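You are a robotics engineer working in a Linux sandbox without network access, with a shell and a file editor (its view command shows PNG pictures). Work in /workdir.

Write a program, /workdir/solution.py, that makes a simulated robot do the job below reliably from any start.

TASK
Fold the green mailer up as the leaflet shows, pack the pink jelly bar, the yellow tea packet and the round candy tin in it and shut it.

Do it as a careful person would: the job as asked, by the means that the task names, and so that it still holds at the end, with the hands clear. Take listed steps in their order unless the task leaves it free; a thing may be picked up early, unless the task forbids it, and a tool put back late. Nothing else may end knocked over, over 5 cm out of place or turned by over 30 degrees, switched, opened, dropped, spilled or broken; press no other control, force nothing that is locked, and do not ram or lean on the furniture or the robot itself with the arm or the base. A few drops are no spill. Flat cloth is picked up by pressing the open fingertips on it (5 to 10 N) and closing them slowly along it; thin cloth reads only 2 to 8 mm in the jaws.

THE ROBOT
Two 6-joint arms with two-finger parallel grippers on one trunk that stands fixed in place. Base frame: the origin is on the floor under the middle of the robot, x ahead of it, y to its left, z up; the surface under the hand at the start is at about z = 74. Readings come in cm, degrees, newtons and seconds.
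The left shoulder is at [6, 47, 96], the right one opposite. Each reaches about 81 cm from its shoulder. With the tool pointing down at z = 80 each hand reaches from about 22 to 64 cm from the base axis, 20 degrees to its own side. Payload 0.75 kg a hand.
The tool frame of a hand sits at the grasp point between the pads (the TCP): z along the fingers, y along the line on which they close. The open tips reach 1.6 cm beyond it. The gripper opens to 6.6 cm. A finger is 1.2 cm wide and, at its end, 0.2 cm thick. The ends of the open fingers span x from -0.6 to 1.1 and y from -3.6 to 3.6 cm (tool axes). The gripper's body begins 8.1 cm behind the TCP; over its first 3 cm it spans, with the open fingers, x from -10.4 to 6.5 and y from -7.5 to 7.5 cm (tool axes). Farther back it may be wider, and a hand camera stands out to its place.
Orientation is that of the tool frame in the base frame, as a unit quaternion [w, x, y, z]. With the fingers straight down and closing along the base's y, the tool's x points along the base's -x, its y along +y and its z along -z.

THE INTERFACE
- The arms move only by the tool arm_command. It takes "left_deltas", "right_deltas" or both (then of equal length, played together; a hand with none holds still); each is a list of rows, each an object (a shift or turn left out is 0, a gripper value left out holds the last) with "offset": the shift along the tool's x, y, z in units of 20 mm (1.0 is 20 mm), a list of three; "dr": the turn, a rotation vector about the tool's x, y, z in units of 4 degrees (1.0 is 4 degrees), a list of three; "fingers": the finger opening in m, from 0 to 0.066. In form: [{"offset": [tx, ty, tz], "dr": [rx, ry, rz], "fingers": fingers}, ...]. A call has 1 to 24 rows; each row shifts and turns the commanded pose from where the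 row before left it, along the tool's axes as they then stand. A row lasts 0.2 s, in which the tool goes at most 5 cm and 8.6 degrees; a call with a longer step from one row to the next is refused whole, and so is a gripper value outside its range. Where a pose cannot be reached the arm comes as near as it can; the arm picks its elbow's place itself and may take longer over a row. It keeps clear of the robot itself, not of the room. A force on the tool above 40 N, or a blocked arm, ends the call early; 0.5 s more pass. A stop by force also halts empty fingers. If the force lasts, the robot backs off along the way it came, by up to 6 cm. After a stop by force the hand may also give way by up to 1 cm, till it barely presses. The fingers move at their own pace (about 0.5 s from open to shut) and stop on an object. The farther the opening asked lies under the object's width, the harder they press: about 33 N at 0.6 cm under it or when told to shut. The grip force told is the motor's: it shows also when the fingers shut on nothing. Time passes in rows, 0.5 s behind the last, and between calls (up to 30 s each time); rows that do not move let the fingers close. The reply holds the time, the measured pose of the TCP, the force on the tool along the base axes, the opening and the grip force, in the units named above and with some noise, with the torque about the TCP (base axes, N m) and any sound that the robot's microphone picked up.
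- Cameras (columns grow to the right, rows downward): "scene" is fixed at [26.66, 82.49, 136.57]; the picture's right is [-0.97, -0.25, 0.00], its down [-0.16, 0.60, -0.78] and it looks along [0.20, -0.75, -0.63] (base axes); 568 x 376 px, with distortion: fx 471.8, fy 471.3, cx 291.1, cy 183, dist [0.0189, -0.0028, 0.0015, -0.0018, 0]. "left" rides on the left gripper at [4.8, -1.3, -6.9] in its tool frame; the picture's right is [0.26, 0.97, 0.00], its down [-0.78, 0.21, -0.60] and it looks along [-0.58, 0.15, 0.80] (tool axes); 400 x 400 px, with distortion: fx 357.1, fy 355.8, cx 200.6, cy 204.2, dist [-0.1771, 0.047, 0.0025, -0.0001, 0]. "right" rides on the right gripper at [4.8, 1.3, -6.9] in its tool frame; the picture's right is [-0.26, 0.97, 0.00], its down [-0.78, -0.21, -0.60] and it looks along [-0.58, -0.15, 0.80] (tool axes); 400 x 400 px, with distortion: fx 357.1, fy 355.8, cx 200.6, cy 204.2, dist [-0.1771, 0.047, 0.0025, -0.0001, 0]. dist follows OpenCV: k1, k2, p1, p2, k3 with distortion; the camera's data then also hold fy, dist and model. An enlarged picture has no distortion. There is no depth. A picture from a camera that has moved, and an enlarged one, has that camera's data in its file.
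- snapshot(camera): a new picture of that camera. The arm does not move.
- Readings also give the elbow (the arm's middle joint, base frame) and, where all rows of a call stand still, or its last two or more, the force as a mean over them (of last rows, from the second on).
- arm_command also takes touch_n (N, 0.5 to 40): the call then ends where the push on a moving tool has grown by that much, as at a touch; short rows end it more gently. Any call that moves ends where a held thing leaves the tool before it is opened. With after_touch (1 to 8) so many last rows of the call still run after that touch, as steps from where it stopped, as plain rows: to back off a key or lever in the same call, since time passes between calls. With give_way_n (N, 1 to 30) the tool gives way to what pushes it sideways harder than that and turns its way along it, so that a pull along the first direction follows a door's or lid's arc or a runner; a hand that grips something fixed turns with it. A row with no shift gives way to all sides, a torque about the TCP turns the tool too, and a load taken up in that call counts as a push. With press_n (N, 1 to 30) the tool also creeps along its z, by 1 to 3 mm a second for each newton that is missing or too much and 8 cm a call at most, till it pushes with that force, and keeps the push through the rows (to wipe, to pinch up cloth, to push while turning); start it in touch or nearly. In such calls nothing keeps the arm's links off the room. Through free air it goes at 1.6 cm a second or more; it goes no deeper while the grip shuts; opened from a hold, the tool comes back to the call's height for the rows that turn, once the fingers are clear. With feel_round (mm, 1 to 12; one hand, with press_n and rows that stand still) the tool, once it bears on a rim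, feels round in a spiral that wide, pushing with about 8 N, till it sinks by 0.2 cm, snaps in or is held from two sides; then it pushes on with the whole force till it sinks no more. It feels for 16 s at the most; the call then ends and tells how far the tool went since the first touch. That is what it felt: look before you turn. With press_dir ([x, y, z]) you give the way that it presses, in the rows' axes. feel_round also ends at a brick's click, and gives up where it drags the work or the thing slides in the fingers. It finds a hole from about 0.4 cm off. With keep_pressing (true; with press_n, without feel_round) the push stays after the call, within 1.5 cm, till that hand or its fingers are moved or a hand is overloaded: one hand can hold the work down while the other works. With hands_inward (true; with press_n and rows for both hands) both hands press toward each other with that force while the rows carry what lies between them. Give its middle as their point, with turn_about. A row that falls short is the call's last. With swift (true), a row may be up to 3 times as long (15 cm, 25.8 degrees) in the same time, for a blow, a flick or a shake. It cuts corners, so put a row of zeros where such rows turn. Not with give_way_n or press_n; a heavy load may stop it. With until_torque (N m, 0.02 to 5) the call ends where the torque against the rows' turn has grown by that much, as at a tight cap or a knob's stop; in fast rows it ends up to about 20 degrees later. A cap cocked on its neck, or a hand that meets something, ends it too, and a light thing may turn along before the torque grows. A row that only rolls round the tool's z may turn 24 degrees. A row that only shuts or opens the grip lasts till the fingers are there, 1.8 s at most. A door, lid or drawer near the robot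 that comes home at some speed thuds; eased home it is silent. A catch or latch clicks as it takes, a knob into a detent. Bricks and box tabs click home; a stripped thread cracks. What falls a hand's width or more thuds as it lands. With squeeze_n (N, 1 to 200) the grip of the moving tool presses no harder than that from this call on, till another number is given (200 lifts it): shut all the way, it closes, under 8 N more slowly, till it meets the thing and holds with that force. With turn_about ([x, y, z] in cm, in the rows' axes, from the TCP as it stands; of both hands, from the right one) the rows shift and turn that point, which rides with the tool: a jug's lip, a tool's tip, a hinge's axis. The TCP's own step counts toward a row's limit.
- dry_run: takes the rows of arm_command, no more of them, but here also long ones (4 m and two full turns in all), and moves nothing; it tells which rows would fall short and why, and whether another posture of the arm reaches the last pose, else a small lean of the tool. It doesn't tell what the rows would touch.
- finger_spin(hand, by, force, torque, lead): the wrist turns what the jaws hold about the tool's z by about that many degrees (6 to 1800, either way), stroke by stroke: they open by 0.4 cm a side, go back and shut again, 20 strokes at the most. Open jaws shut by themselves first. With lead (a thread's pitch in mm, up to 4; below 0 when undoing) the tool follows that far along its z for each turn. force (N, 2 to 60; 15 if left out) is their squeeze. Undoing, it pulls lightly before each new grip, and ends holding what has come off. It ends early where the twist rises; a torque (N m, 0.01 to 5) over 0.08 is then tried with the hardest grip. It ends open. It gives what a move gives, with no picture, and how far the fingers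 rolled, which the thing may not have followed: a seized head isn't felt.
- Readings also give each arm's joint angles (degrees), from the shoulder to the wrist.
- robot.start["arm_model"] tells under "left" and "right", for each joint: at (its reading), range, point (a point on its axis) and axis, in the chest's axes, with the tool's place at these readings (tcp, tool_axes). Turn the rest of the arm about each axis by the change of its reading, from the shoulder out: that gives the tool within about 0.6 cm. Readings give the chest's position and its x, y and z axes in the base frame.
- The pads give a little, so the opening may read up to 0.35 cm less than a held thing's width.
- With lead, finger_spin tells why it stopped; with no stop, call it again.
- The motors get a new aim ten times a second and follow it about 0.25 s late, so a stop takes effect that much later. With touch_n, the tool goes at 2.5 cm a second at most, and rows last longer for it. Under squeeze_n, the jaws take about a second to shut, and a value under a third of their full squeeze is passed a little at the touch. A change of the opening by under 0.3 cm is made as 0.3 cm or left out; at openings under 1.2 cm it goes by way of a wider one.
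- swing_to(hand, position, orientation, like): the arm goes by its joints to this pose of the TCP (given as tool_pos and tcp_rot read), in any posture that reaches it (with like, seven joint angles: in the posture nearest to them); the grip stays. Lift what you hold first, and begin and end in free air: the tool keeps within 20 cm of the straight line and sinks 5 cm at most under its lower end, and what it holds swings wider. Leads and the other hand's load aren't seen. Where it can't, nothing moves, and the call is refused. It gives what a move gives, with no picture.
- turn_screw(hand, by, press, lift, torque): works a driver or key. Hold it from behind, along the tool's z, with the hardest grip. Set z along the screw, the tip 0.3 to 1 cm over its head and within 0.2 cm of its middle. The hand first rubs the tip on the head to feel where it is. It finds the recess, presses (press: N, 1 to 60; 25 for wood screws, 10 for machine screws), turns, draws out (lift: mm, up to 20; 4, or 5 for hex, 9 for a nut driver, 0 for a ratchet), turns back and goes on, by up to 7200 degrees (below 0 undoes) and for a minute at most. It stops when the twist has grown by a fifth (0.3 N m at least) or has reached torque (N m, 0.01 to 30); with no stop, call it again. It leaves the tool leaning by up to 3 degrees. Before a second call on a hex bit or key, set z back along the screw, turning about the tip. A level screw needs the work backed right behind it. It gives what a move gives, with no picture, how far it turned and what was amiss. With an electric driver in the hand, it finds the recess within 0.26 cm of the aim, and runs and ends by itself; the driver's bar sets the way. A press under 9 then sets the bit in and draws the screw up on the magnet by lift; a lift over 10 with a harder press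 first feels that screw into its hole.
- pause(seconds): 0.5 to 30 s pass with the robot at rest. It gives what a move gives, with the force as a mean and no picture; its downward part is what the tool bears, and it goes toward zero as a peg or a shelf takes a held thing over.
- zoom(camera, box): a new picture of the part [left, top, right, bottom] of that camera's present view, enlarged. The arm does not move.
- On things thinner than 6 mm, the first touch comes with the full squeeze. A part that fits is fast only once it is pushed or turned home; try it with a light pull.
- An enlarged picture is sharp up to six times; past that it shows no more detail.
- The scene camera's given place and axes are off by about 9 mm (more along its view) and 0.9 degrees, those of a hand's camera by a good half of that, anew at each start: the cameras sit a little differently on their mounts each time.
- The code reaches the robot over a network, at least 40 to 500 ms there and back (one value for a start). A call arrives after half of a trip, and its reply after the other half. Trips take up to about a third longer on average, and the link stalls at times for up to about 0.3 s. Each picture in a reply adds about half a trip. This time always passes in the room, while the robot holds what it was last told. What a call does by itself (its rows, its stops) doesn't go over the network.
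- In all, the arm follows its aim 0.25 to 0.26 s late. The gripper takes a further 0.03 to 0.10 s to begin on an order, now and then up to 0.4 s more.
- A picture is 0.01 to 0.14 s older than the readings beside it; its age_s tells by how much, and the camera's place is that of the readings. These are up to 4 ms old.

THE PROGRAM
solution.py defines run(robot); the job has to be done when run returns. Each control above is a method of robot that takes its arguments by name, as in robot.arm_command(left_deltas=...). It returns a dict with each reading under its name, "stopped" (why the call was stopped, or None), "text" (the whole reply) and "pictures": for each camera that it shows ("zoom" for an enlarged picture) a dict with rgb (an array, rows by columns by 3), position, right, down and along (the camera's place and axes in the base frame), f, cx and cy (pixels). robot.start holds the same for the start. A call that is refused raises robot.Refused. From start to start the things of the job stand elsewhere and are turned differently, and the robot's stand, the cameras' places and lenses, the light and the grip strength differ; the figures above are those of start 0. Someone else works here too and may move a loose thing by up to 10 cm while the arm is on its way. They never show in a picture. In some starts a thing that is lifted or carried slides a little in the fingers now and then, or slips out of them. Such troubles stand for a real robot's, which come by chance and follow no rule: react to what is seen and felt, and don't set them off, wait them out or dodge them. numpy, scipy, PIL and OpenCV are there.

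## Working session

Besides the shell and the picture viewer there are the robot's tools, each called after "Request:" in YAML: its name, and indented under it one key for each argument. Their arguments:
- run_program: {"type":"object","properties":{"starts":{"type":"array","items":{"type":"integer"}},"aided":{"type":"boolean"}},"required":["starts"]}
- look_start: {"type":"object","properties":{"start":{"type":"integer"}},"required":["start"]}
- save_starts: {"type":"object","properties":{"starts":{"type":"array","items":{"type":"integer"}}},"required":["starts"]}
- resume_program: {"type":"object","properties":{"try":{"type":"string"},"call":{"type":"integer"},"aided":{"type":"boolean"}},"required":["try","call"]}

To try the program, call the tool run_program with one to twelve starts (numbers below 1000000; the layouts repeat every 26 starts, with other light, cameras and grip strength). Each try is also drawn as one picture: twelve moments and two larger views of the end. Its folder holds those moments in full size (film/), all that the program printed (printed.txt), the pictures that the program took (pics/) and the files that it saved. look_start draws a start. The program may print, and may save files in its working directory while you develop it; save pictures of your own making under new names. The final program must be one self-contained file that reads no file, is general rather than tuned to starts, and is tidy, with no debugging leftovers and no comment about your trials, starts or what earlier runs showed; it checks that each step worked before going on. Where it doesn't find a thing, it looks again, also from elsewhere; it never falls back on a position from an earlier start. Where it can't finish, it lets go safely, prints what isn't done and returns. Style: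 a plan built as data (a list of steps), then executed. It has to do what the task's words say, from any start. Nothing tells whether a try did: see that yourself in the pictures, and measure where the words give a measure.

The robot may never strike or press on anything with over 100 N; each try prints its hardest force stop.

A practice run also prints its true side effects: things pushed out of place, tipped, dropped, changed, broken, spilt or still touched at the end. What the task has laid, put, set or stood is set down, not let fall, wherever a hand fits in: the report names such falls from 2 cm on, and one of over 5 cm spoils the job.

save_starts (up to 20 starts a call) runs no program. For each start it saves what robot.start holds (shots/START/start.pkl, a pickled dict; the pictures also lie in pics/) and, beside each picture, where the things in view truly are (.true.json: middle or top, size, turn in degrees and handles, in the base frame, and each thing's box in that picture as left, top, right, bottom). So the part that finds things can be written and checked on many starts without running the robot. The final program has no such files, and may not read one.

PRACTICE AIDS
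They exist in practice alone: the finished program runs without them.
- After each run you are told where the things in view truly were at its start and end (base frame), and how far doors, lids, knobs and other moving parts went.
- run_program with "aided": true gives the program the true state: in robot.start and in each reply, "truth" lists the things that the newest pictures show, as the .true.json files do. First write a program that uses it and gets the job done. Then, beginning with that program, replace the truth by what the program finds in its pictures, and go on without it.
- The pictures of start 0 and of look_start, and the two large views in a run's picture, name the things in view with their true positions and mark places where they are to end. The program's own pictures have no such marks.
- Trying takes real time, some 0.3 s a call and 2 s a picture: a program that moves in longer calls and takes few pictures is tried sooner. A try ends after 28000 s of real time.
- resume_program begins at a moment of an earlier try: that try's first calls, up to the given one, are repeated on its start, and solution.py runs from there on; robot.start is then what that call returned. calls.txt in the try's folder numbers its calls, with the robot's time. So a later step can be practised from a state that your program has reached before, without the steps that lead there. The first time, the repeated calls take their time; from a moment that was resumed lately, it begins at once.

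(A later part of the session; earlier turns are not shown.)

```bash
cd /workdir && ls && wc -l src/*.py && cat mk.sh l.sh f.sh lg.sh
```

```text
devlib.py
f.sh
l.sh
lg.sh
loc.py
localsim.py
mk.sh
mont.py
old
pics
rect.py
runs
shots
solution.py
src
start0
t_b.py
t_cal.py
t_cal2.py
t_l1.py
t_l2.py
t_l3.py
t_lay.py
t_r3.py
t_room.py
t_room2.py
t_slot.py
t_top.py
v
  124 src/arm.py
  276 src/cell.py
  150 src/dev.py
   52 src/ident.py
    5 src/kin0.py
  147 src/model.py
  182 src/motion.py
  163 src/ops.py
  116 src/vision.py
   43 src/x_1.py
   44 src/x_10.py
    8 src/x_11.py
   16 src/x_12.py
   13 src/x_13.py
   14 src/x_14.py
   12 src/x_15.py
   27 src/x_16.py
   16 src/x_17.py
   20 src/x_18.py
   12 src/x_19.py
   42 src/x_2.py
   16 src/x_20.py
   38 src/x_3.py
   43 src/x_4.py
   22 src/x_5.py
   16 src/x_6.py
   10 src/x_7.py
   25 src/x_8.py
   14 src/x_9.py
   44 src/x_cal.py
 1710 total
#!/bin/bash
cd /workdir/src; cat arm.py model.py motion.py cell.py vision.py dev.py $1 > ../solution.py
#!/bin/bash
python $1 2>&1 | sed 's/  */ /g; s/\[ /[/g; s/R.f.|floor:[0-9]*//g; s/, 74.1.\]/]/; s/ t0 / /; s/w0.00.2. //; s/w6.6..0 //; s/\[0 0 0\] //' | cut -c1-${2:-230}
#!/bin/bash
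# drop locked-side angles and their contacts from a log
sed -E 's/ (l|r)(iw|wt|ow|be|fe)=(8[0-9]|9[0-9]|10[0-2]) l\1//; s/ (bw|fw)=(88|89|90)//g; s/ [lr]?[a-z]* ?[a-z]*\|[lr](inner|top|outer):[0-9]\b//g' | sed -E "s/ $1(iw|wt|ow|be|fe)=[0-9]+//g; s/ \|[a-z]+ *//; s/ play / /"
#!/bin/bash
cat /workdir/runs/$1*/log.txt | sed 's/  */ /g; s/\[ /[/g; s/ play / /; s/ t0 / /; s/w0.00.2. //; s/w6.[56]..0 //; s/, 74.[12]\]/]/; s/\.0 / /; s/ *$//' | cut -c1-${2:-200}
```

```bash
cd /workdir && cat src/arm.py src/model.py
```

```text
from functools import lru_cache
from itertools import combinations, product

import cv2
import numpy as np
from scipy.spatial import ConvexHull
from scipy.spatial.transform import Rotation

HANDS = ("left", "right")
TABLE_Z = 74.0
UP = np.array([0.0, 0.0, 1.0])


def unit(v):
    v = np.asarray(v, float)
    return v / np.linalg.norm(v)


def rot(vector):
    return cv2.Rodrigues(np.asarray(vector, float))[0]


def rotvec(matrix):
    return Rotation.from_matrix(matrix).as_rotvec()


def rx(a):
    c, s = np.cos(a), np.sin(a)
    return np.array([[1, 0, 0], [0, c, -s], [0, s, c]])


def ry(a):
    c, s = np.cos(a), np.sin(a)
    return np.array([[c, 0, s], [0, 1, 0], [-s, 0, c]])


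def rz(a):
    c, s = np.cos(a), np.sin(a)
    return np.array([[c, -s, 0], [s, c, 0], [0, 0, 1]])


def frame(R=np.eye(3), p=(0, 0, 0)):
    T = np.eye(4)
    T[:3, :3], T[:3, 3] = R, p
    return T


def inverse(T):
    return frame(T[:3, :3].T, -T[:3, :3].T @ T[:3, 3])


def apply(T, points):
    return np.asarray(points, float) @ T[:3, :3].T + T[:3, 3]


def blend(A, B, t):
    turn = rotvec(A[:3, :3].T @ B[:3, :3])
    return frame(A[:3, :3] @ rot(turn * t), A[:3, 3] + (B[:3, 3] - A[:3, 3]) * t)


def gap(A, B):
    """Distance (cm) and angle (degrees) between two poses."""
    cosine = (np.trace(A[:3, :3].T @ B[:3, :3]) - 1) / 2
    return np.linalg.norm(A[:3, 3] - B[:3, 3]), np.degrees(np.arccos(np.clip(cosine, -1, 1)))


class Kinematics:
    """One arm's joints (radians), in the sense of the right arm; the left arm is its mirror image."""

    FLANGE = ry(np.pi / 2)
    STIFFNESS = np.array([150, 265, 227, 30, 37, 10.4])

    def __init__(self, hand, start):
        model = start["arm_model"][hand]
        points = np.array(model["point"])
        self.sense = np.array([-1, 1, 1, -1, 1, -1] if hand == "left" else [1] * 6)
        self.shoulder = points[1] + np.round(start["chest position"], 1)
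        upper = points[3] - points[1]
        self.upper = np.linalg.norm(upper)
        self.kink = np.arctan2(np.hypot(*upper[:2]), upper[2]) - np.radians(model["at"][1])
        self.fore = np.linalg.norm(points[5] - points[3])
        self.wrist = np.linalg.norm(np.array(model["tcp"]) - points[5])
        self.limits = np.radians(np.delete(model["range"], 2, axis=0))

    def joints(self, reading):
        return np.radians(np.delete(reading, 2)) * self.sense

    def links(self, q):
        """The elbow, the wrist's centre and the tool's pose."""
        base = rz(q[0])
        elbow = self.shoulder + base @ ry(q[1] + self.kink) @ UP * self.upper
        fore = base @ ry(q[1] + q[2] - np.pi / 2)
        wrist = elbow + fore[:, 0] * self.fore
        hand = fore @ rx(q[3]) @ ry(q[4]) @ rx(q[5])
        return elbow, wrist, frame(hand @ self.FLANGE, wrist + hand[:, 0] * self.wrist)

    def pose(self, q):
        return self.links(q)[2]

    def give(self, q, point, force):
        """How far the soft joints' aims must lie ahead for the tool to push with this force at this point."""
        local = apply(inverse(self.pose(q)), point)
        levers = np.array([apply(self.pose(q + 1e-4 * step), local) - point for step in np.eye(6)]) / 1e-4
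        return levers @ force / 100 / self.STIFFNESS

    def solve_all(self, poses):
        """For tool poses (elbow up, wrist bent down): the joints, and how far (cm) each is within reach."""
        w = poses[..., :3, 3] - poses[..., :3, 2] * self.wrist - self.shoulder
        spare = self.upper + self.fore - np.linalg.norm(w, axis=-1)
        reach = np.clip(self.upper + self.fore - spare, 15, self.upper + self.fore - 1e-6)
        inner = np.arccos((self.upper ** 2 + reach ** 2 - self.fore ** 2) / (2 * self.upper * reach))
        q0 = np.arctan2(w[..., 1], w[..., 0])
        q1 = np.arctan2(np.hypot(w[..., 0], w[..., 1]), w[..., 2]) - inner - self.kink
        q2 = np.arccos((reach ** 2 - self.upper ** 2 - self.fore ** 2) / (2 * self.upper * self.fore)) + self.kink
        c0, s0, c, s = np.cos(q0), np.sin(q0), np.sin(q1 + q2), -np.cos(q1 + q2)
        fore = np.stack([c0 * c, s0 * c, -s, -s0, c0, 0 * c, c0 * s, s0 * s, c], axis=-1).reshape(*q0.shape, 3, 3)
        M = fore @ poses[..., :3, :3] @ self.FLANGE.T
        return np.stack([q0, q1, q2, np.arctan2(M[..., 1, 0], -M[..., 2, 0]), np.arccos(np.clip(M[..., 0, 0], -1, 1)),
                         np.arctan2(M[..., 0, 1], M[..., 0, 2])], axis=-1), spare

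    def solve(self, pose):
        """The joints for one pose, or None out of reach."""
        q, spare = self.solve_all(pose)
        return q if spare > 0.05 else None


# The mailer's frame: origin on the table under the middle of its floor, x toward the lid, y to the left.
CARD = 0.3


def mirrored(half):
    return half + [(x, -y) for x, y in reversed(half)]


def mailer_panels():
    """name -> (parent, a point of the crease, the direction away from it, outline) in the flat blank."""
    notch = [(-10.95 + np.cos(a), np.sin(a)) for a in np.linspace(np.pi / 2, 0.2, 5)]
    corner = [(23.9 + 2 * np.cos(a), 4.7 + 2 * np.sin(a)) for a in np.linspace(0, np.pi / 2, 6)]
    ear = [(5.35, 8.0), (10.55, 8.0), (10.4, 10.2), (8.95, 12.5), (5.75, 12.5), (5.35, 12.1)]
    wing = [(11.15, 7.2), (20.0, 7.2), (18.3, 11.85), (15.2, 11.85), (13.6, 10.85), (12.3, 9.7), (11.5, 8.5)]
    panels = {
        "floor": (None, (0, 0), (0, 0), mirrored([(5.15, 8.33), (-5.15, 8.33)])),
        "front": ("floor", (-5.15, 0), (-1, 0), mirrored([(-5.15, 8.0), (-10.95, 8.0)] + notch)),
        "back": ("floor", (5.15, 0), (1, 0), mirrored([(10.95, 8.0), (5.15, 8.0)])),
        "lid": ("back", (10.95, 0), (1, 0), mirrored([(20.8, 7.2), (10.95, 7.2)])),
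        "flap": ("lid", (20.8, 0), (1, 0), mirrored(corner + [(20.8, 6.7)])),
    }
    for side, s in (("left", 1), ("right", -1)):
        for name, parent, crease, outline in (
                ("front ear", "front", 8.0, [(-x, y) for x, y in ear]),
                ("back ear", "back", 8.0, ear),
                ("wing", "lid", 7.2, wing),
                ("outer", "floor", 8.33, [(-5.2, 8.33), (5.2, 8.33), (5.2, 14.13), (-5.2, 14.13)]),
                ("top", side + " outer", 14.13, [(-4.8, 14.13), (4.8, 14.13), (4.8, 14.79), (-4.8, 14.79)]),
                ("inner", side + " top", 14.79, [(-4.8, 14.79), (4.8, 14.79), (4.5, 20.44), (-4.5, 20.44)])):
            panels[f"{side} {name}"] = (parent, (0, s * crease), (0, s), [(x, s * y) for x, y in outline])
    return panels


PANELS = mailer_panels()
NAMES = list(PANELS)
SLOTS = [[(x, s * y) for x, y in ((-1.1, 7.44), (1.1, 7.44), (1.1, 7.92), (-1.1, 7.92))] for s in (1, -1)]
GRID, GRID_ORIGIN = 40, np.array([-12.0, -22.0])


def panel_chart():
    """The flat blank as a raster of panel numbers (-1: no card)."""
    chart = np.full((44 * GRID, 40 * GRID), -1, np.int16)
    shapes = [(PANELS[name][3], k) for k, name in enumerate(NAMES)] + [(slot, -1) for slot in SLOTS]
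    for outline, number in shapes:
        cv2.fillPoly(chart, [np.round((np.array(outline) - GRID_ORIGIN) * GRID).astype(np.int32)], number)
    return chart


CHART = panel_chart()


def panel_at(xy):
    cell = np.round((np.nan_to_num(xy) - GRID_ORIGIN) * GRID)
    return CHART[np.clip(cell[..., 1], 0, CHART.shape[0] - 1).astype(int), np.clip(cell[..., 0], 0, CHART.shape[1] - 1).astype(int)]


def edge_samples(spacing=0.35):
    """Points on the blank's cut edges: panel number, place, outward direction."""
    found = []
    for outline, number in [(PANELS[name][3], k) for k, name in enumerate(NAMES)] + [(slot, 0) for slot in SLOTS]:
        corners = np.array(outline)
        for a, b in zip(corners, np.roll(corners, -1, axis=0)):
            count = int(round(np.linalg.norm(b - a) / spacing))
            for t in (np.arange(count) + 0.5) / max(count, 1):
                point, normal = a + (b - a) * t, unit([b[1] - a[1], a[0] - b[0]])
                for outward in (normal, -normal):
                    if panel_at(point + 0.07 * outward) < 0 and panel_at(point - 0.07 * outward) == number:
                        found.append([number, *point, *outward])
    found = np.array(found)
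    return found[:, 0].astype(int), found[:, 1:3], found[:, 3:5]


EDGE_PANEL, EDGE_POINT, EDGE_OUT = edge_samples()


def panel_frames(folds, base=np.eye(4)):
    """For each panel, the transform from the flat blank to its place with these folds (degrees)."""
    frames = {"floor": base}
    for name, (parent, crease, away, _) in PANELS.items():
        if parent:
            R = rot(np.array([away[1], -away[0], 0.0]) * np.radians(folds.get(name, 0.0)))
            pivot = np.array([*crease, CARD / 2])
            frames[name] = frames[parent] @ frame(R, pivot - R @ pivot)
    return frames


def cast(frames, origin, rays):
    """For each ray: how far (in ray lengths) it goes before it meets card, and whether that is a green face."""
    depth, green = np.full(len(rays), np.inf), np.zeros(len(rays), bool)
    for number, name in enumerate(NAMES):
        T = frames[name]
        o, d = T[:3, :3].T @ (origin - T[:3, 3]), rays @ T[:3, :3]
        rise = np.where(np.abs(d[:, 2]) < 1e-6, 1e-6, d[:, 2])
        levels = np.linspace(CARD, 0, 4) if o[2] > CARD / 2 else np.linspace(0, CARD, 4)
        for k, level in enumerate(levels):
            t = (level - o[2]) / rise
            hit = (t > 0) & (t < depth) & (panel_at(o[:2] + t[:, None] * d[:, :2]) == number)
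            depth[hit], green[hit] = t[hit], k == 0
    return depth, green


def cuboid(x, y, z):
    return np.array([[a, b, c] for a in x for b in y for c in z], float)


TIP = np.array([0.25, 0.0, 1.78])


def hand_hulls(hand, opening):
    """The gripper as convex parts (corner points in the tool's frame)."""
    half = opening / 2
    sections = [(1.78, (-0.35, 0.85), (0.0, 0.2)), (-3.6, (-2.3, 2.0), (0.4, 2.45)), (-5.3, (-2.9, 2.6), (0.55, 2.55)),
                (-7.0, (-1.9, 1.9), (0.6, 2.55))]
    finger = np.vstack([cuboid(x, (half + y[0], half + y[1]), [z]) for z, x, y in sections])
    side = -1.4 if hand == "left" else 1.4
    return [finger, finger * [1, -1, 1], cuboid((-2, 2), (-7.5, 7.5), (-6.9, -9.5)),
            cuboid((-3.6, 3.3), (-3, 3), (-8.3, -20)), cuboid((2, 6.5), (side - 1.2, side + 1.2), (-6.5, -8.8)),
            np.vstack([cuboid([x], (-2.2, 2.2), [z]) for x, z in ((-10.2, -8.1), (-11.7, -10.6), (-7.5, -13), (-3.6, -12.5), (-6.3, -10))])]


def hull_planes(points):
    return np.unique(ConvexHull(points).equations.round(4), axis=0)


def wire(points, spacing=1.0):
    """Points along the edges of a convex body."""
    edges = {tuple(sorted(pair)) for face in ConvexHull(points).simplices for pair in combinations(face, 2)}
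    return np.vstack([np.linspace(points[a], points[b], int(np.linalg.norm(points[a] - points[b]) / spacing) + 2)
                      for a, b in edges])


@lru_cache(None)
def hand_shape(hand, opening):
    """The gripper's parts as planes, its corners, and points on its edges."""
    hulls = hand_hulls(hand, opening)
    return [hull_planes(hull) for hull in hulls], np.vstack(hulls), np.vstack([wire(hull, 1.5) for hull in hulls])


def card_points(spacing=0.8):
    grid = np.stack(np.meshgrid(np.arange(-11, 26, spacing), np.arange(-21, 21, spacing)), axis=-1).reshape(-1, 2)
    flat = np.vstack([grid, EDGE_POINT[::2] - 0.1 * EDGE_OUT[::2]])
    return {name: np.insert(flat[panel_at(flat) == k], 2, CARD / 2, axis=1) for k, name in enumerate(NAMES)}


CARD_POINTS = card_points()
```

```bash
cd /workdir && cat src/motion.py
```

```text
class Trouble(Exception):
    """A step did not work and cannot be repeated."""


class Stopped(Trouble):
    """A move was cut short."""


def off_body(hand, pose, opening, margin=0.0):
    x, _, z = apply(pose, hand_shape(hand, np.ceil(opening))[2]).T
    return not np.any((x < 17.8 + margin) & (z < 83.8 + margin))


class Arm:
    """Keeps track of one arm's commanded pose and aims past each joint's friction and sag."""

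    def __init__(self, hand, start):
        self.hand = hand
        self.kin = Kinematics(hand, start)
        self.trim = np.zeros((2, 6))
        self.way = np.zeros(6)
        self.offset = np.zeros(6)
        self.read(start)
        self.aim = self.pose.copy()
        self.opening = 6.6
        self.goal = None
        self.unsure = True

    def read(self, reply):
        w, x, y, z = reply[self.hand + "_tcp_rot"]
        self.pose = frame(Rotation.from_quat([x, y, z, w]).as_matrix(), reply[self.hand + "_tool_pos"])
        self.q = self.kin.joints(reply[self.hand + "_joint angles"])
        solved = self.kin.solve(self.pose)
        if solved is not None and np.abs(solved - self.q).max() < np.radians(0.4):
            self.q = (self.q + 2 * solved) / 3
        self.width = reply[self.hand + "_gripper_width"]
        self.force = np.array(reply[self.hand + "_force"])

    def lose(self):
        """After a stop the commanded pose is only roughly known."""
        self.aim, self.goal, self.unsure = self.kin.pose(self.q + self.lead(self.q, 0) / 2), None, True

    @property
    def true(self):
        return self.kin.pose(self.q + self.offset)

    def solve(self, pose):
        q = self.kin.solve(pose)
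        return None if q is None else q - self.offset

    def allows(self, q, opening):
        """Whether the robot takes an aim for these true joint angles: in range and clear of its own body."""
        if q is None or np.any(np.abs(np.degrees(q - self.offset))[[1, 3, 4, 5]] > [69, 170, 120, 170]):
            return False
        return off_body(self.hand, self.kin.pose(q - self.offset), opening, 0.6)

    def lead(self, q, way):
        """How far the command must lie ahead of the joints for them to move this way (0: to rest)."""
        reach = np.hypot(*(self.kin.links(q)[1] - self.kin.shoulder)[:2])
        rising = np.radians([0.2, -0.15, 0.12, 0.2, 0.2, 0.2]) + self.trim[0]
        falling = np.radians([-0.18, -0.1 - 0.044 * reach, -0.7, -0.18, -0.33, -0.22]) + self.trim[1]
        return (rising + falling) / 2 + way * (rising - falling) / 2

    def commands(self, last, path, rest):
        """Commanded poses that make the joints follow a path of joint angles."""
        aims = []
        for q in path:
            step = q - last
            moving = np.abs(step) > np.radians(0.03)
            self.way = np.where(moving, np.sign(step), self.way)
            last = np.where(moving, q, last)
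            aims.append(self.kin.pose(q + self.lead(q, self.way)))
        if rest:
            aims += [aims[-1]] * 2 + [self.kin.pose(path[-1] + self.lead(path[-1], 0.4 * self.way))]
        return aims

    def learn(self, start, goal):
        """After a move through free air: take over part of what the joints have missed."""
        for j in np.flatnonzero(np.abs(self.q - start) > np.radians(0.15)):
            miss = np.clip(goal[j] - self.q[j], -0.006, 0.006)
            self.trim[0 if self.way[j] > 0 else 1, j] += 0.3 * miss
        self.trim = np.clip(self.trim, -0.01, 0.01)

    def row(self, aim, opening):
        shift = self.aim[:3, :3].T @ (aim[:3, 3] - self.aim[:3, 3])
        turn = np.degrees(rotvec(self.aim[:3, :3].T @ aim[:3, :3]))
        self.aim = aim
        return {"offset": (shift / 2).tolist(), "dr": (turn / 4).tolist(), "fingers": float(opening) / 100}


class Arms:
    """Plays paths of tool poses, as the motors read them, on one or both arms."""

    def __init__(self, robot):
        self.robot = robot
        self.arm = {hand: Arm(hand, robot.start) for hand in HANDS}
        self.text = ""

    def __getitem__(self, hand):
        return self.arm[hand]

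    def take(self, reply):
        for arm in self.arm.values():
            arm.read(reply)
        self.text += reply["text"]
        return reply

    def swing(self, hand, pose):
        """Go by the joints; this also sets the commanded pose to a known value."""
        x, y, z, w = Rotation.from_matrix(pose[:3, :3]).as_quat()
        arm = self.arm[hand]
        like = np.insert(np.degrees(arm.kin.solve(pose)) * arm.kin.sense, 2, 0.0)
        self.take(self.robot.swing_to(hand=hand, position=pose[:3, 3].tolist(), orientation=[w, x, y, z],
                                      like=like.tolist()))
        arm.aim, arm.goal, arm.unsure = pose.copy(), None, False

    def settle(self, hand):
        """In free air: where the hand is not where it was sent, set its commanded pose anew."""
        arm = self.arm[hand]
        if arm.unsure or arm.goal is not None and np.any(np.array(gap(arm.kin.pose(arm.goal), arm.pose)) > (0.8, 2.5)):
            self.swing(hand, arm.kin.pose(arm.q + arm.lead(arm.q, 0)))
            arm.goal = arm.q

    def play(self, paths, openings=None, pushes=None, rest=True, free=False, **options):
        """Each path has one pose a row; openings (cm) are one value or one a row."""
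        count = max(len(path) for path in paths.values())
        aims, grips, joints, before = {}, {}, {}, {}
        for hand, path in paths.items():
            arm = self.arm[hand]
            joints[hand] = [arm.solve(pose) for pose in list(path) + [path[-1]] * (count - len(path))]
            if any(q is None for q in joints[hand]):
                raise Trouble(f"the {hand} hand does not reach")
            for k, (point, force) in enumerate((pushes or {}).get(hand, [])):
                if np.any(force):
                    joints[hand][k] = joints[hand][k] + arm.kin.give(joints[hand][k] + arm.offset, point, force)
            joints[hand][len(path):] = [joints[hand][len(path) - 1]] * (count - len(path))
            before[hand] = arm.q if arm.goal is None else arm.goal
            arm.goal = joints[hand][-1]
            aims[hand] = arm.commands(before[hand], joints[hand], rest)
            grip = list(np.atleast_1d((openings or {}).get(hand, arm.opening)))
            grips[hand] = grip + [grip[-1]] * (len(aims[hand]) - len(grip))
            if not all(off_body(hand, aim, width) for aim, width in zip(aims[hand], grips[hand])):
                arm.goal = None
                raise Trouble(f"the {hand} hand would meet the robot")
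            arm.opening = grip[-1]
        rows = {hand: [] for hand in paths}
        for k in range(len(next(iter(aims.values())))):
            starts = {hand: self.arm[hand].aim for hand in paths}
            parts = int(max(max(d / 4.8, a / 8.3) for d, a in (gap(starts[h], aims[h][k]) for h in paths))) + 1
            for part in range(1, parts + 1):
                for hand in paths:
                    rows[hand].append(self.arm[hand].row(blend(starts[hand], aims[hand][k], part / parts), grips[hand][k]))
        total = len(next(iter(rows.values())))
        for chunk in np.array_split(np.arange(total), (total + 23) // 24):
            deltas = {hand + "_deltas": [rows[hand][k] for k in chunk] for hand in paths}
            reply = self.take(self.robot.arm_command(**deltas, **options))
            if reply["stopped"] or "out of reach" in reply["text"]:
                slipped = "left the tool" in (reply["stopped"] or "")
                for hand in paths if slipped else HANDS:
                    self.arm[hand].lose()
                if slipped:
                    return reply
                raise Stopped(reply["stopped"] or "a hand fell short")
        if free:
            for hand in paths:
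                self.arm[hand].learn(before[hand], joints[hand][-1])
        return reply


def line(A, B, step=3.0, turn=7.0):
    """Poses from A (left out) to B, at most step cm and turn degrees apart."""
    distance, angle = gap(A, B)
    count = int(max(distance / step, angle / turn)) + 1
    return [blend(A, B, (k + 1) / count) for k in range(count)]


def tool_axes(roll, lean=(0, 0)):
    """Fingers down with the hand's camera looking along the bearing roll (degrees); lean then moves
    the wrist over by so many degrees toward x and y."""
    return rot(np.radians([-lean[1], lean[0], 0])) @ rz(np.radians(roll)) @ np.diag([-1.0, 1.0, -1.0])
```

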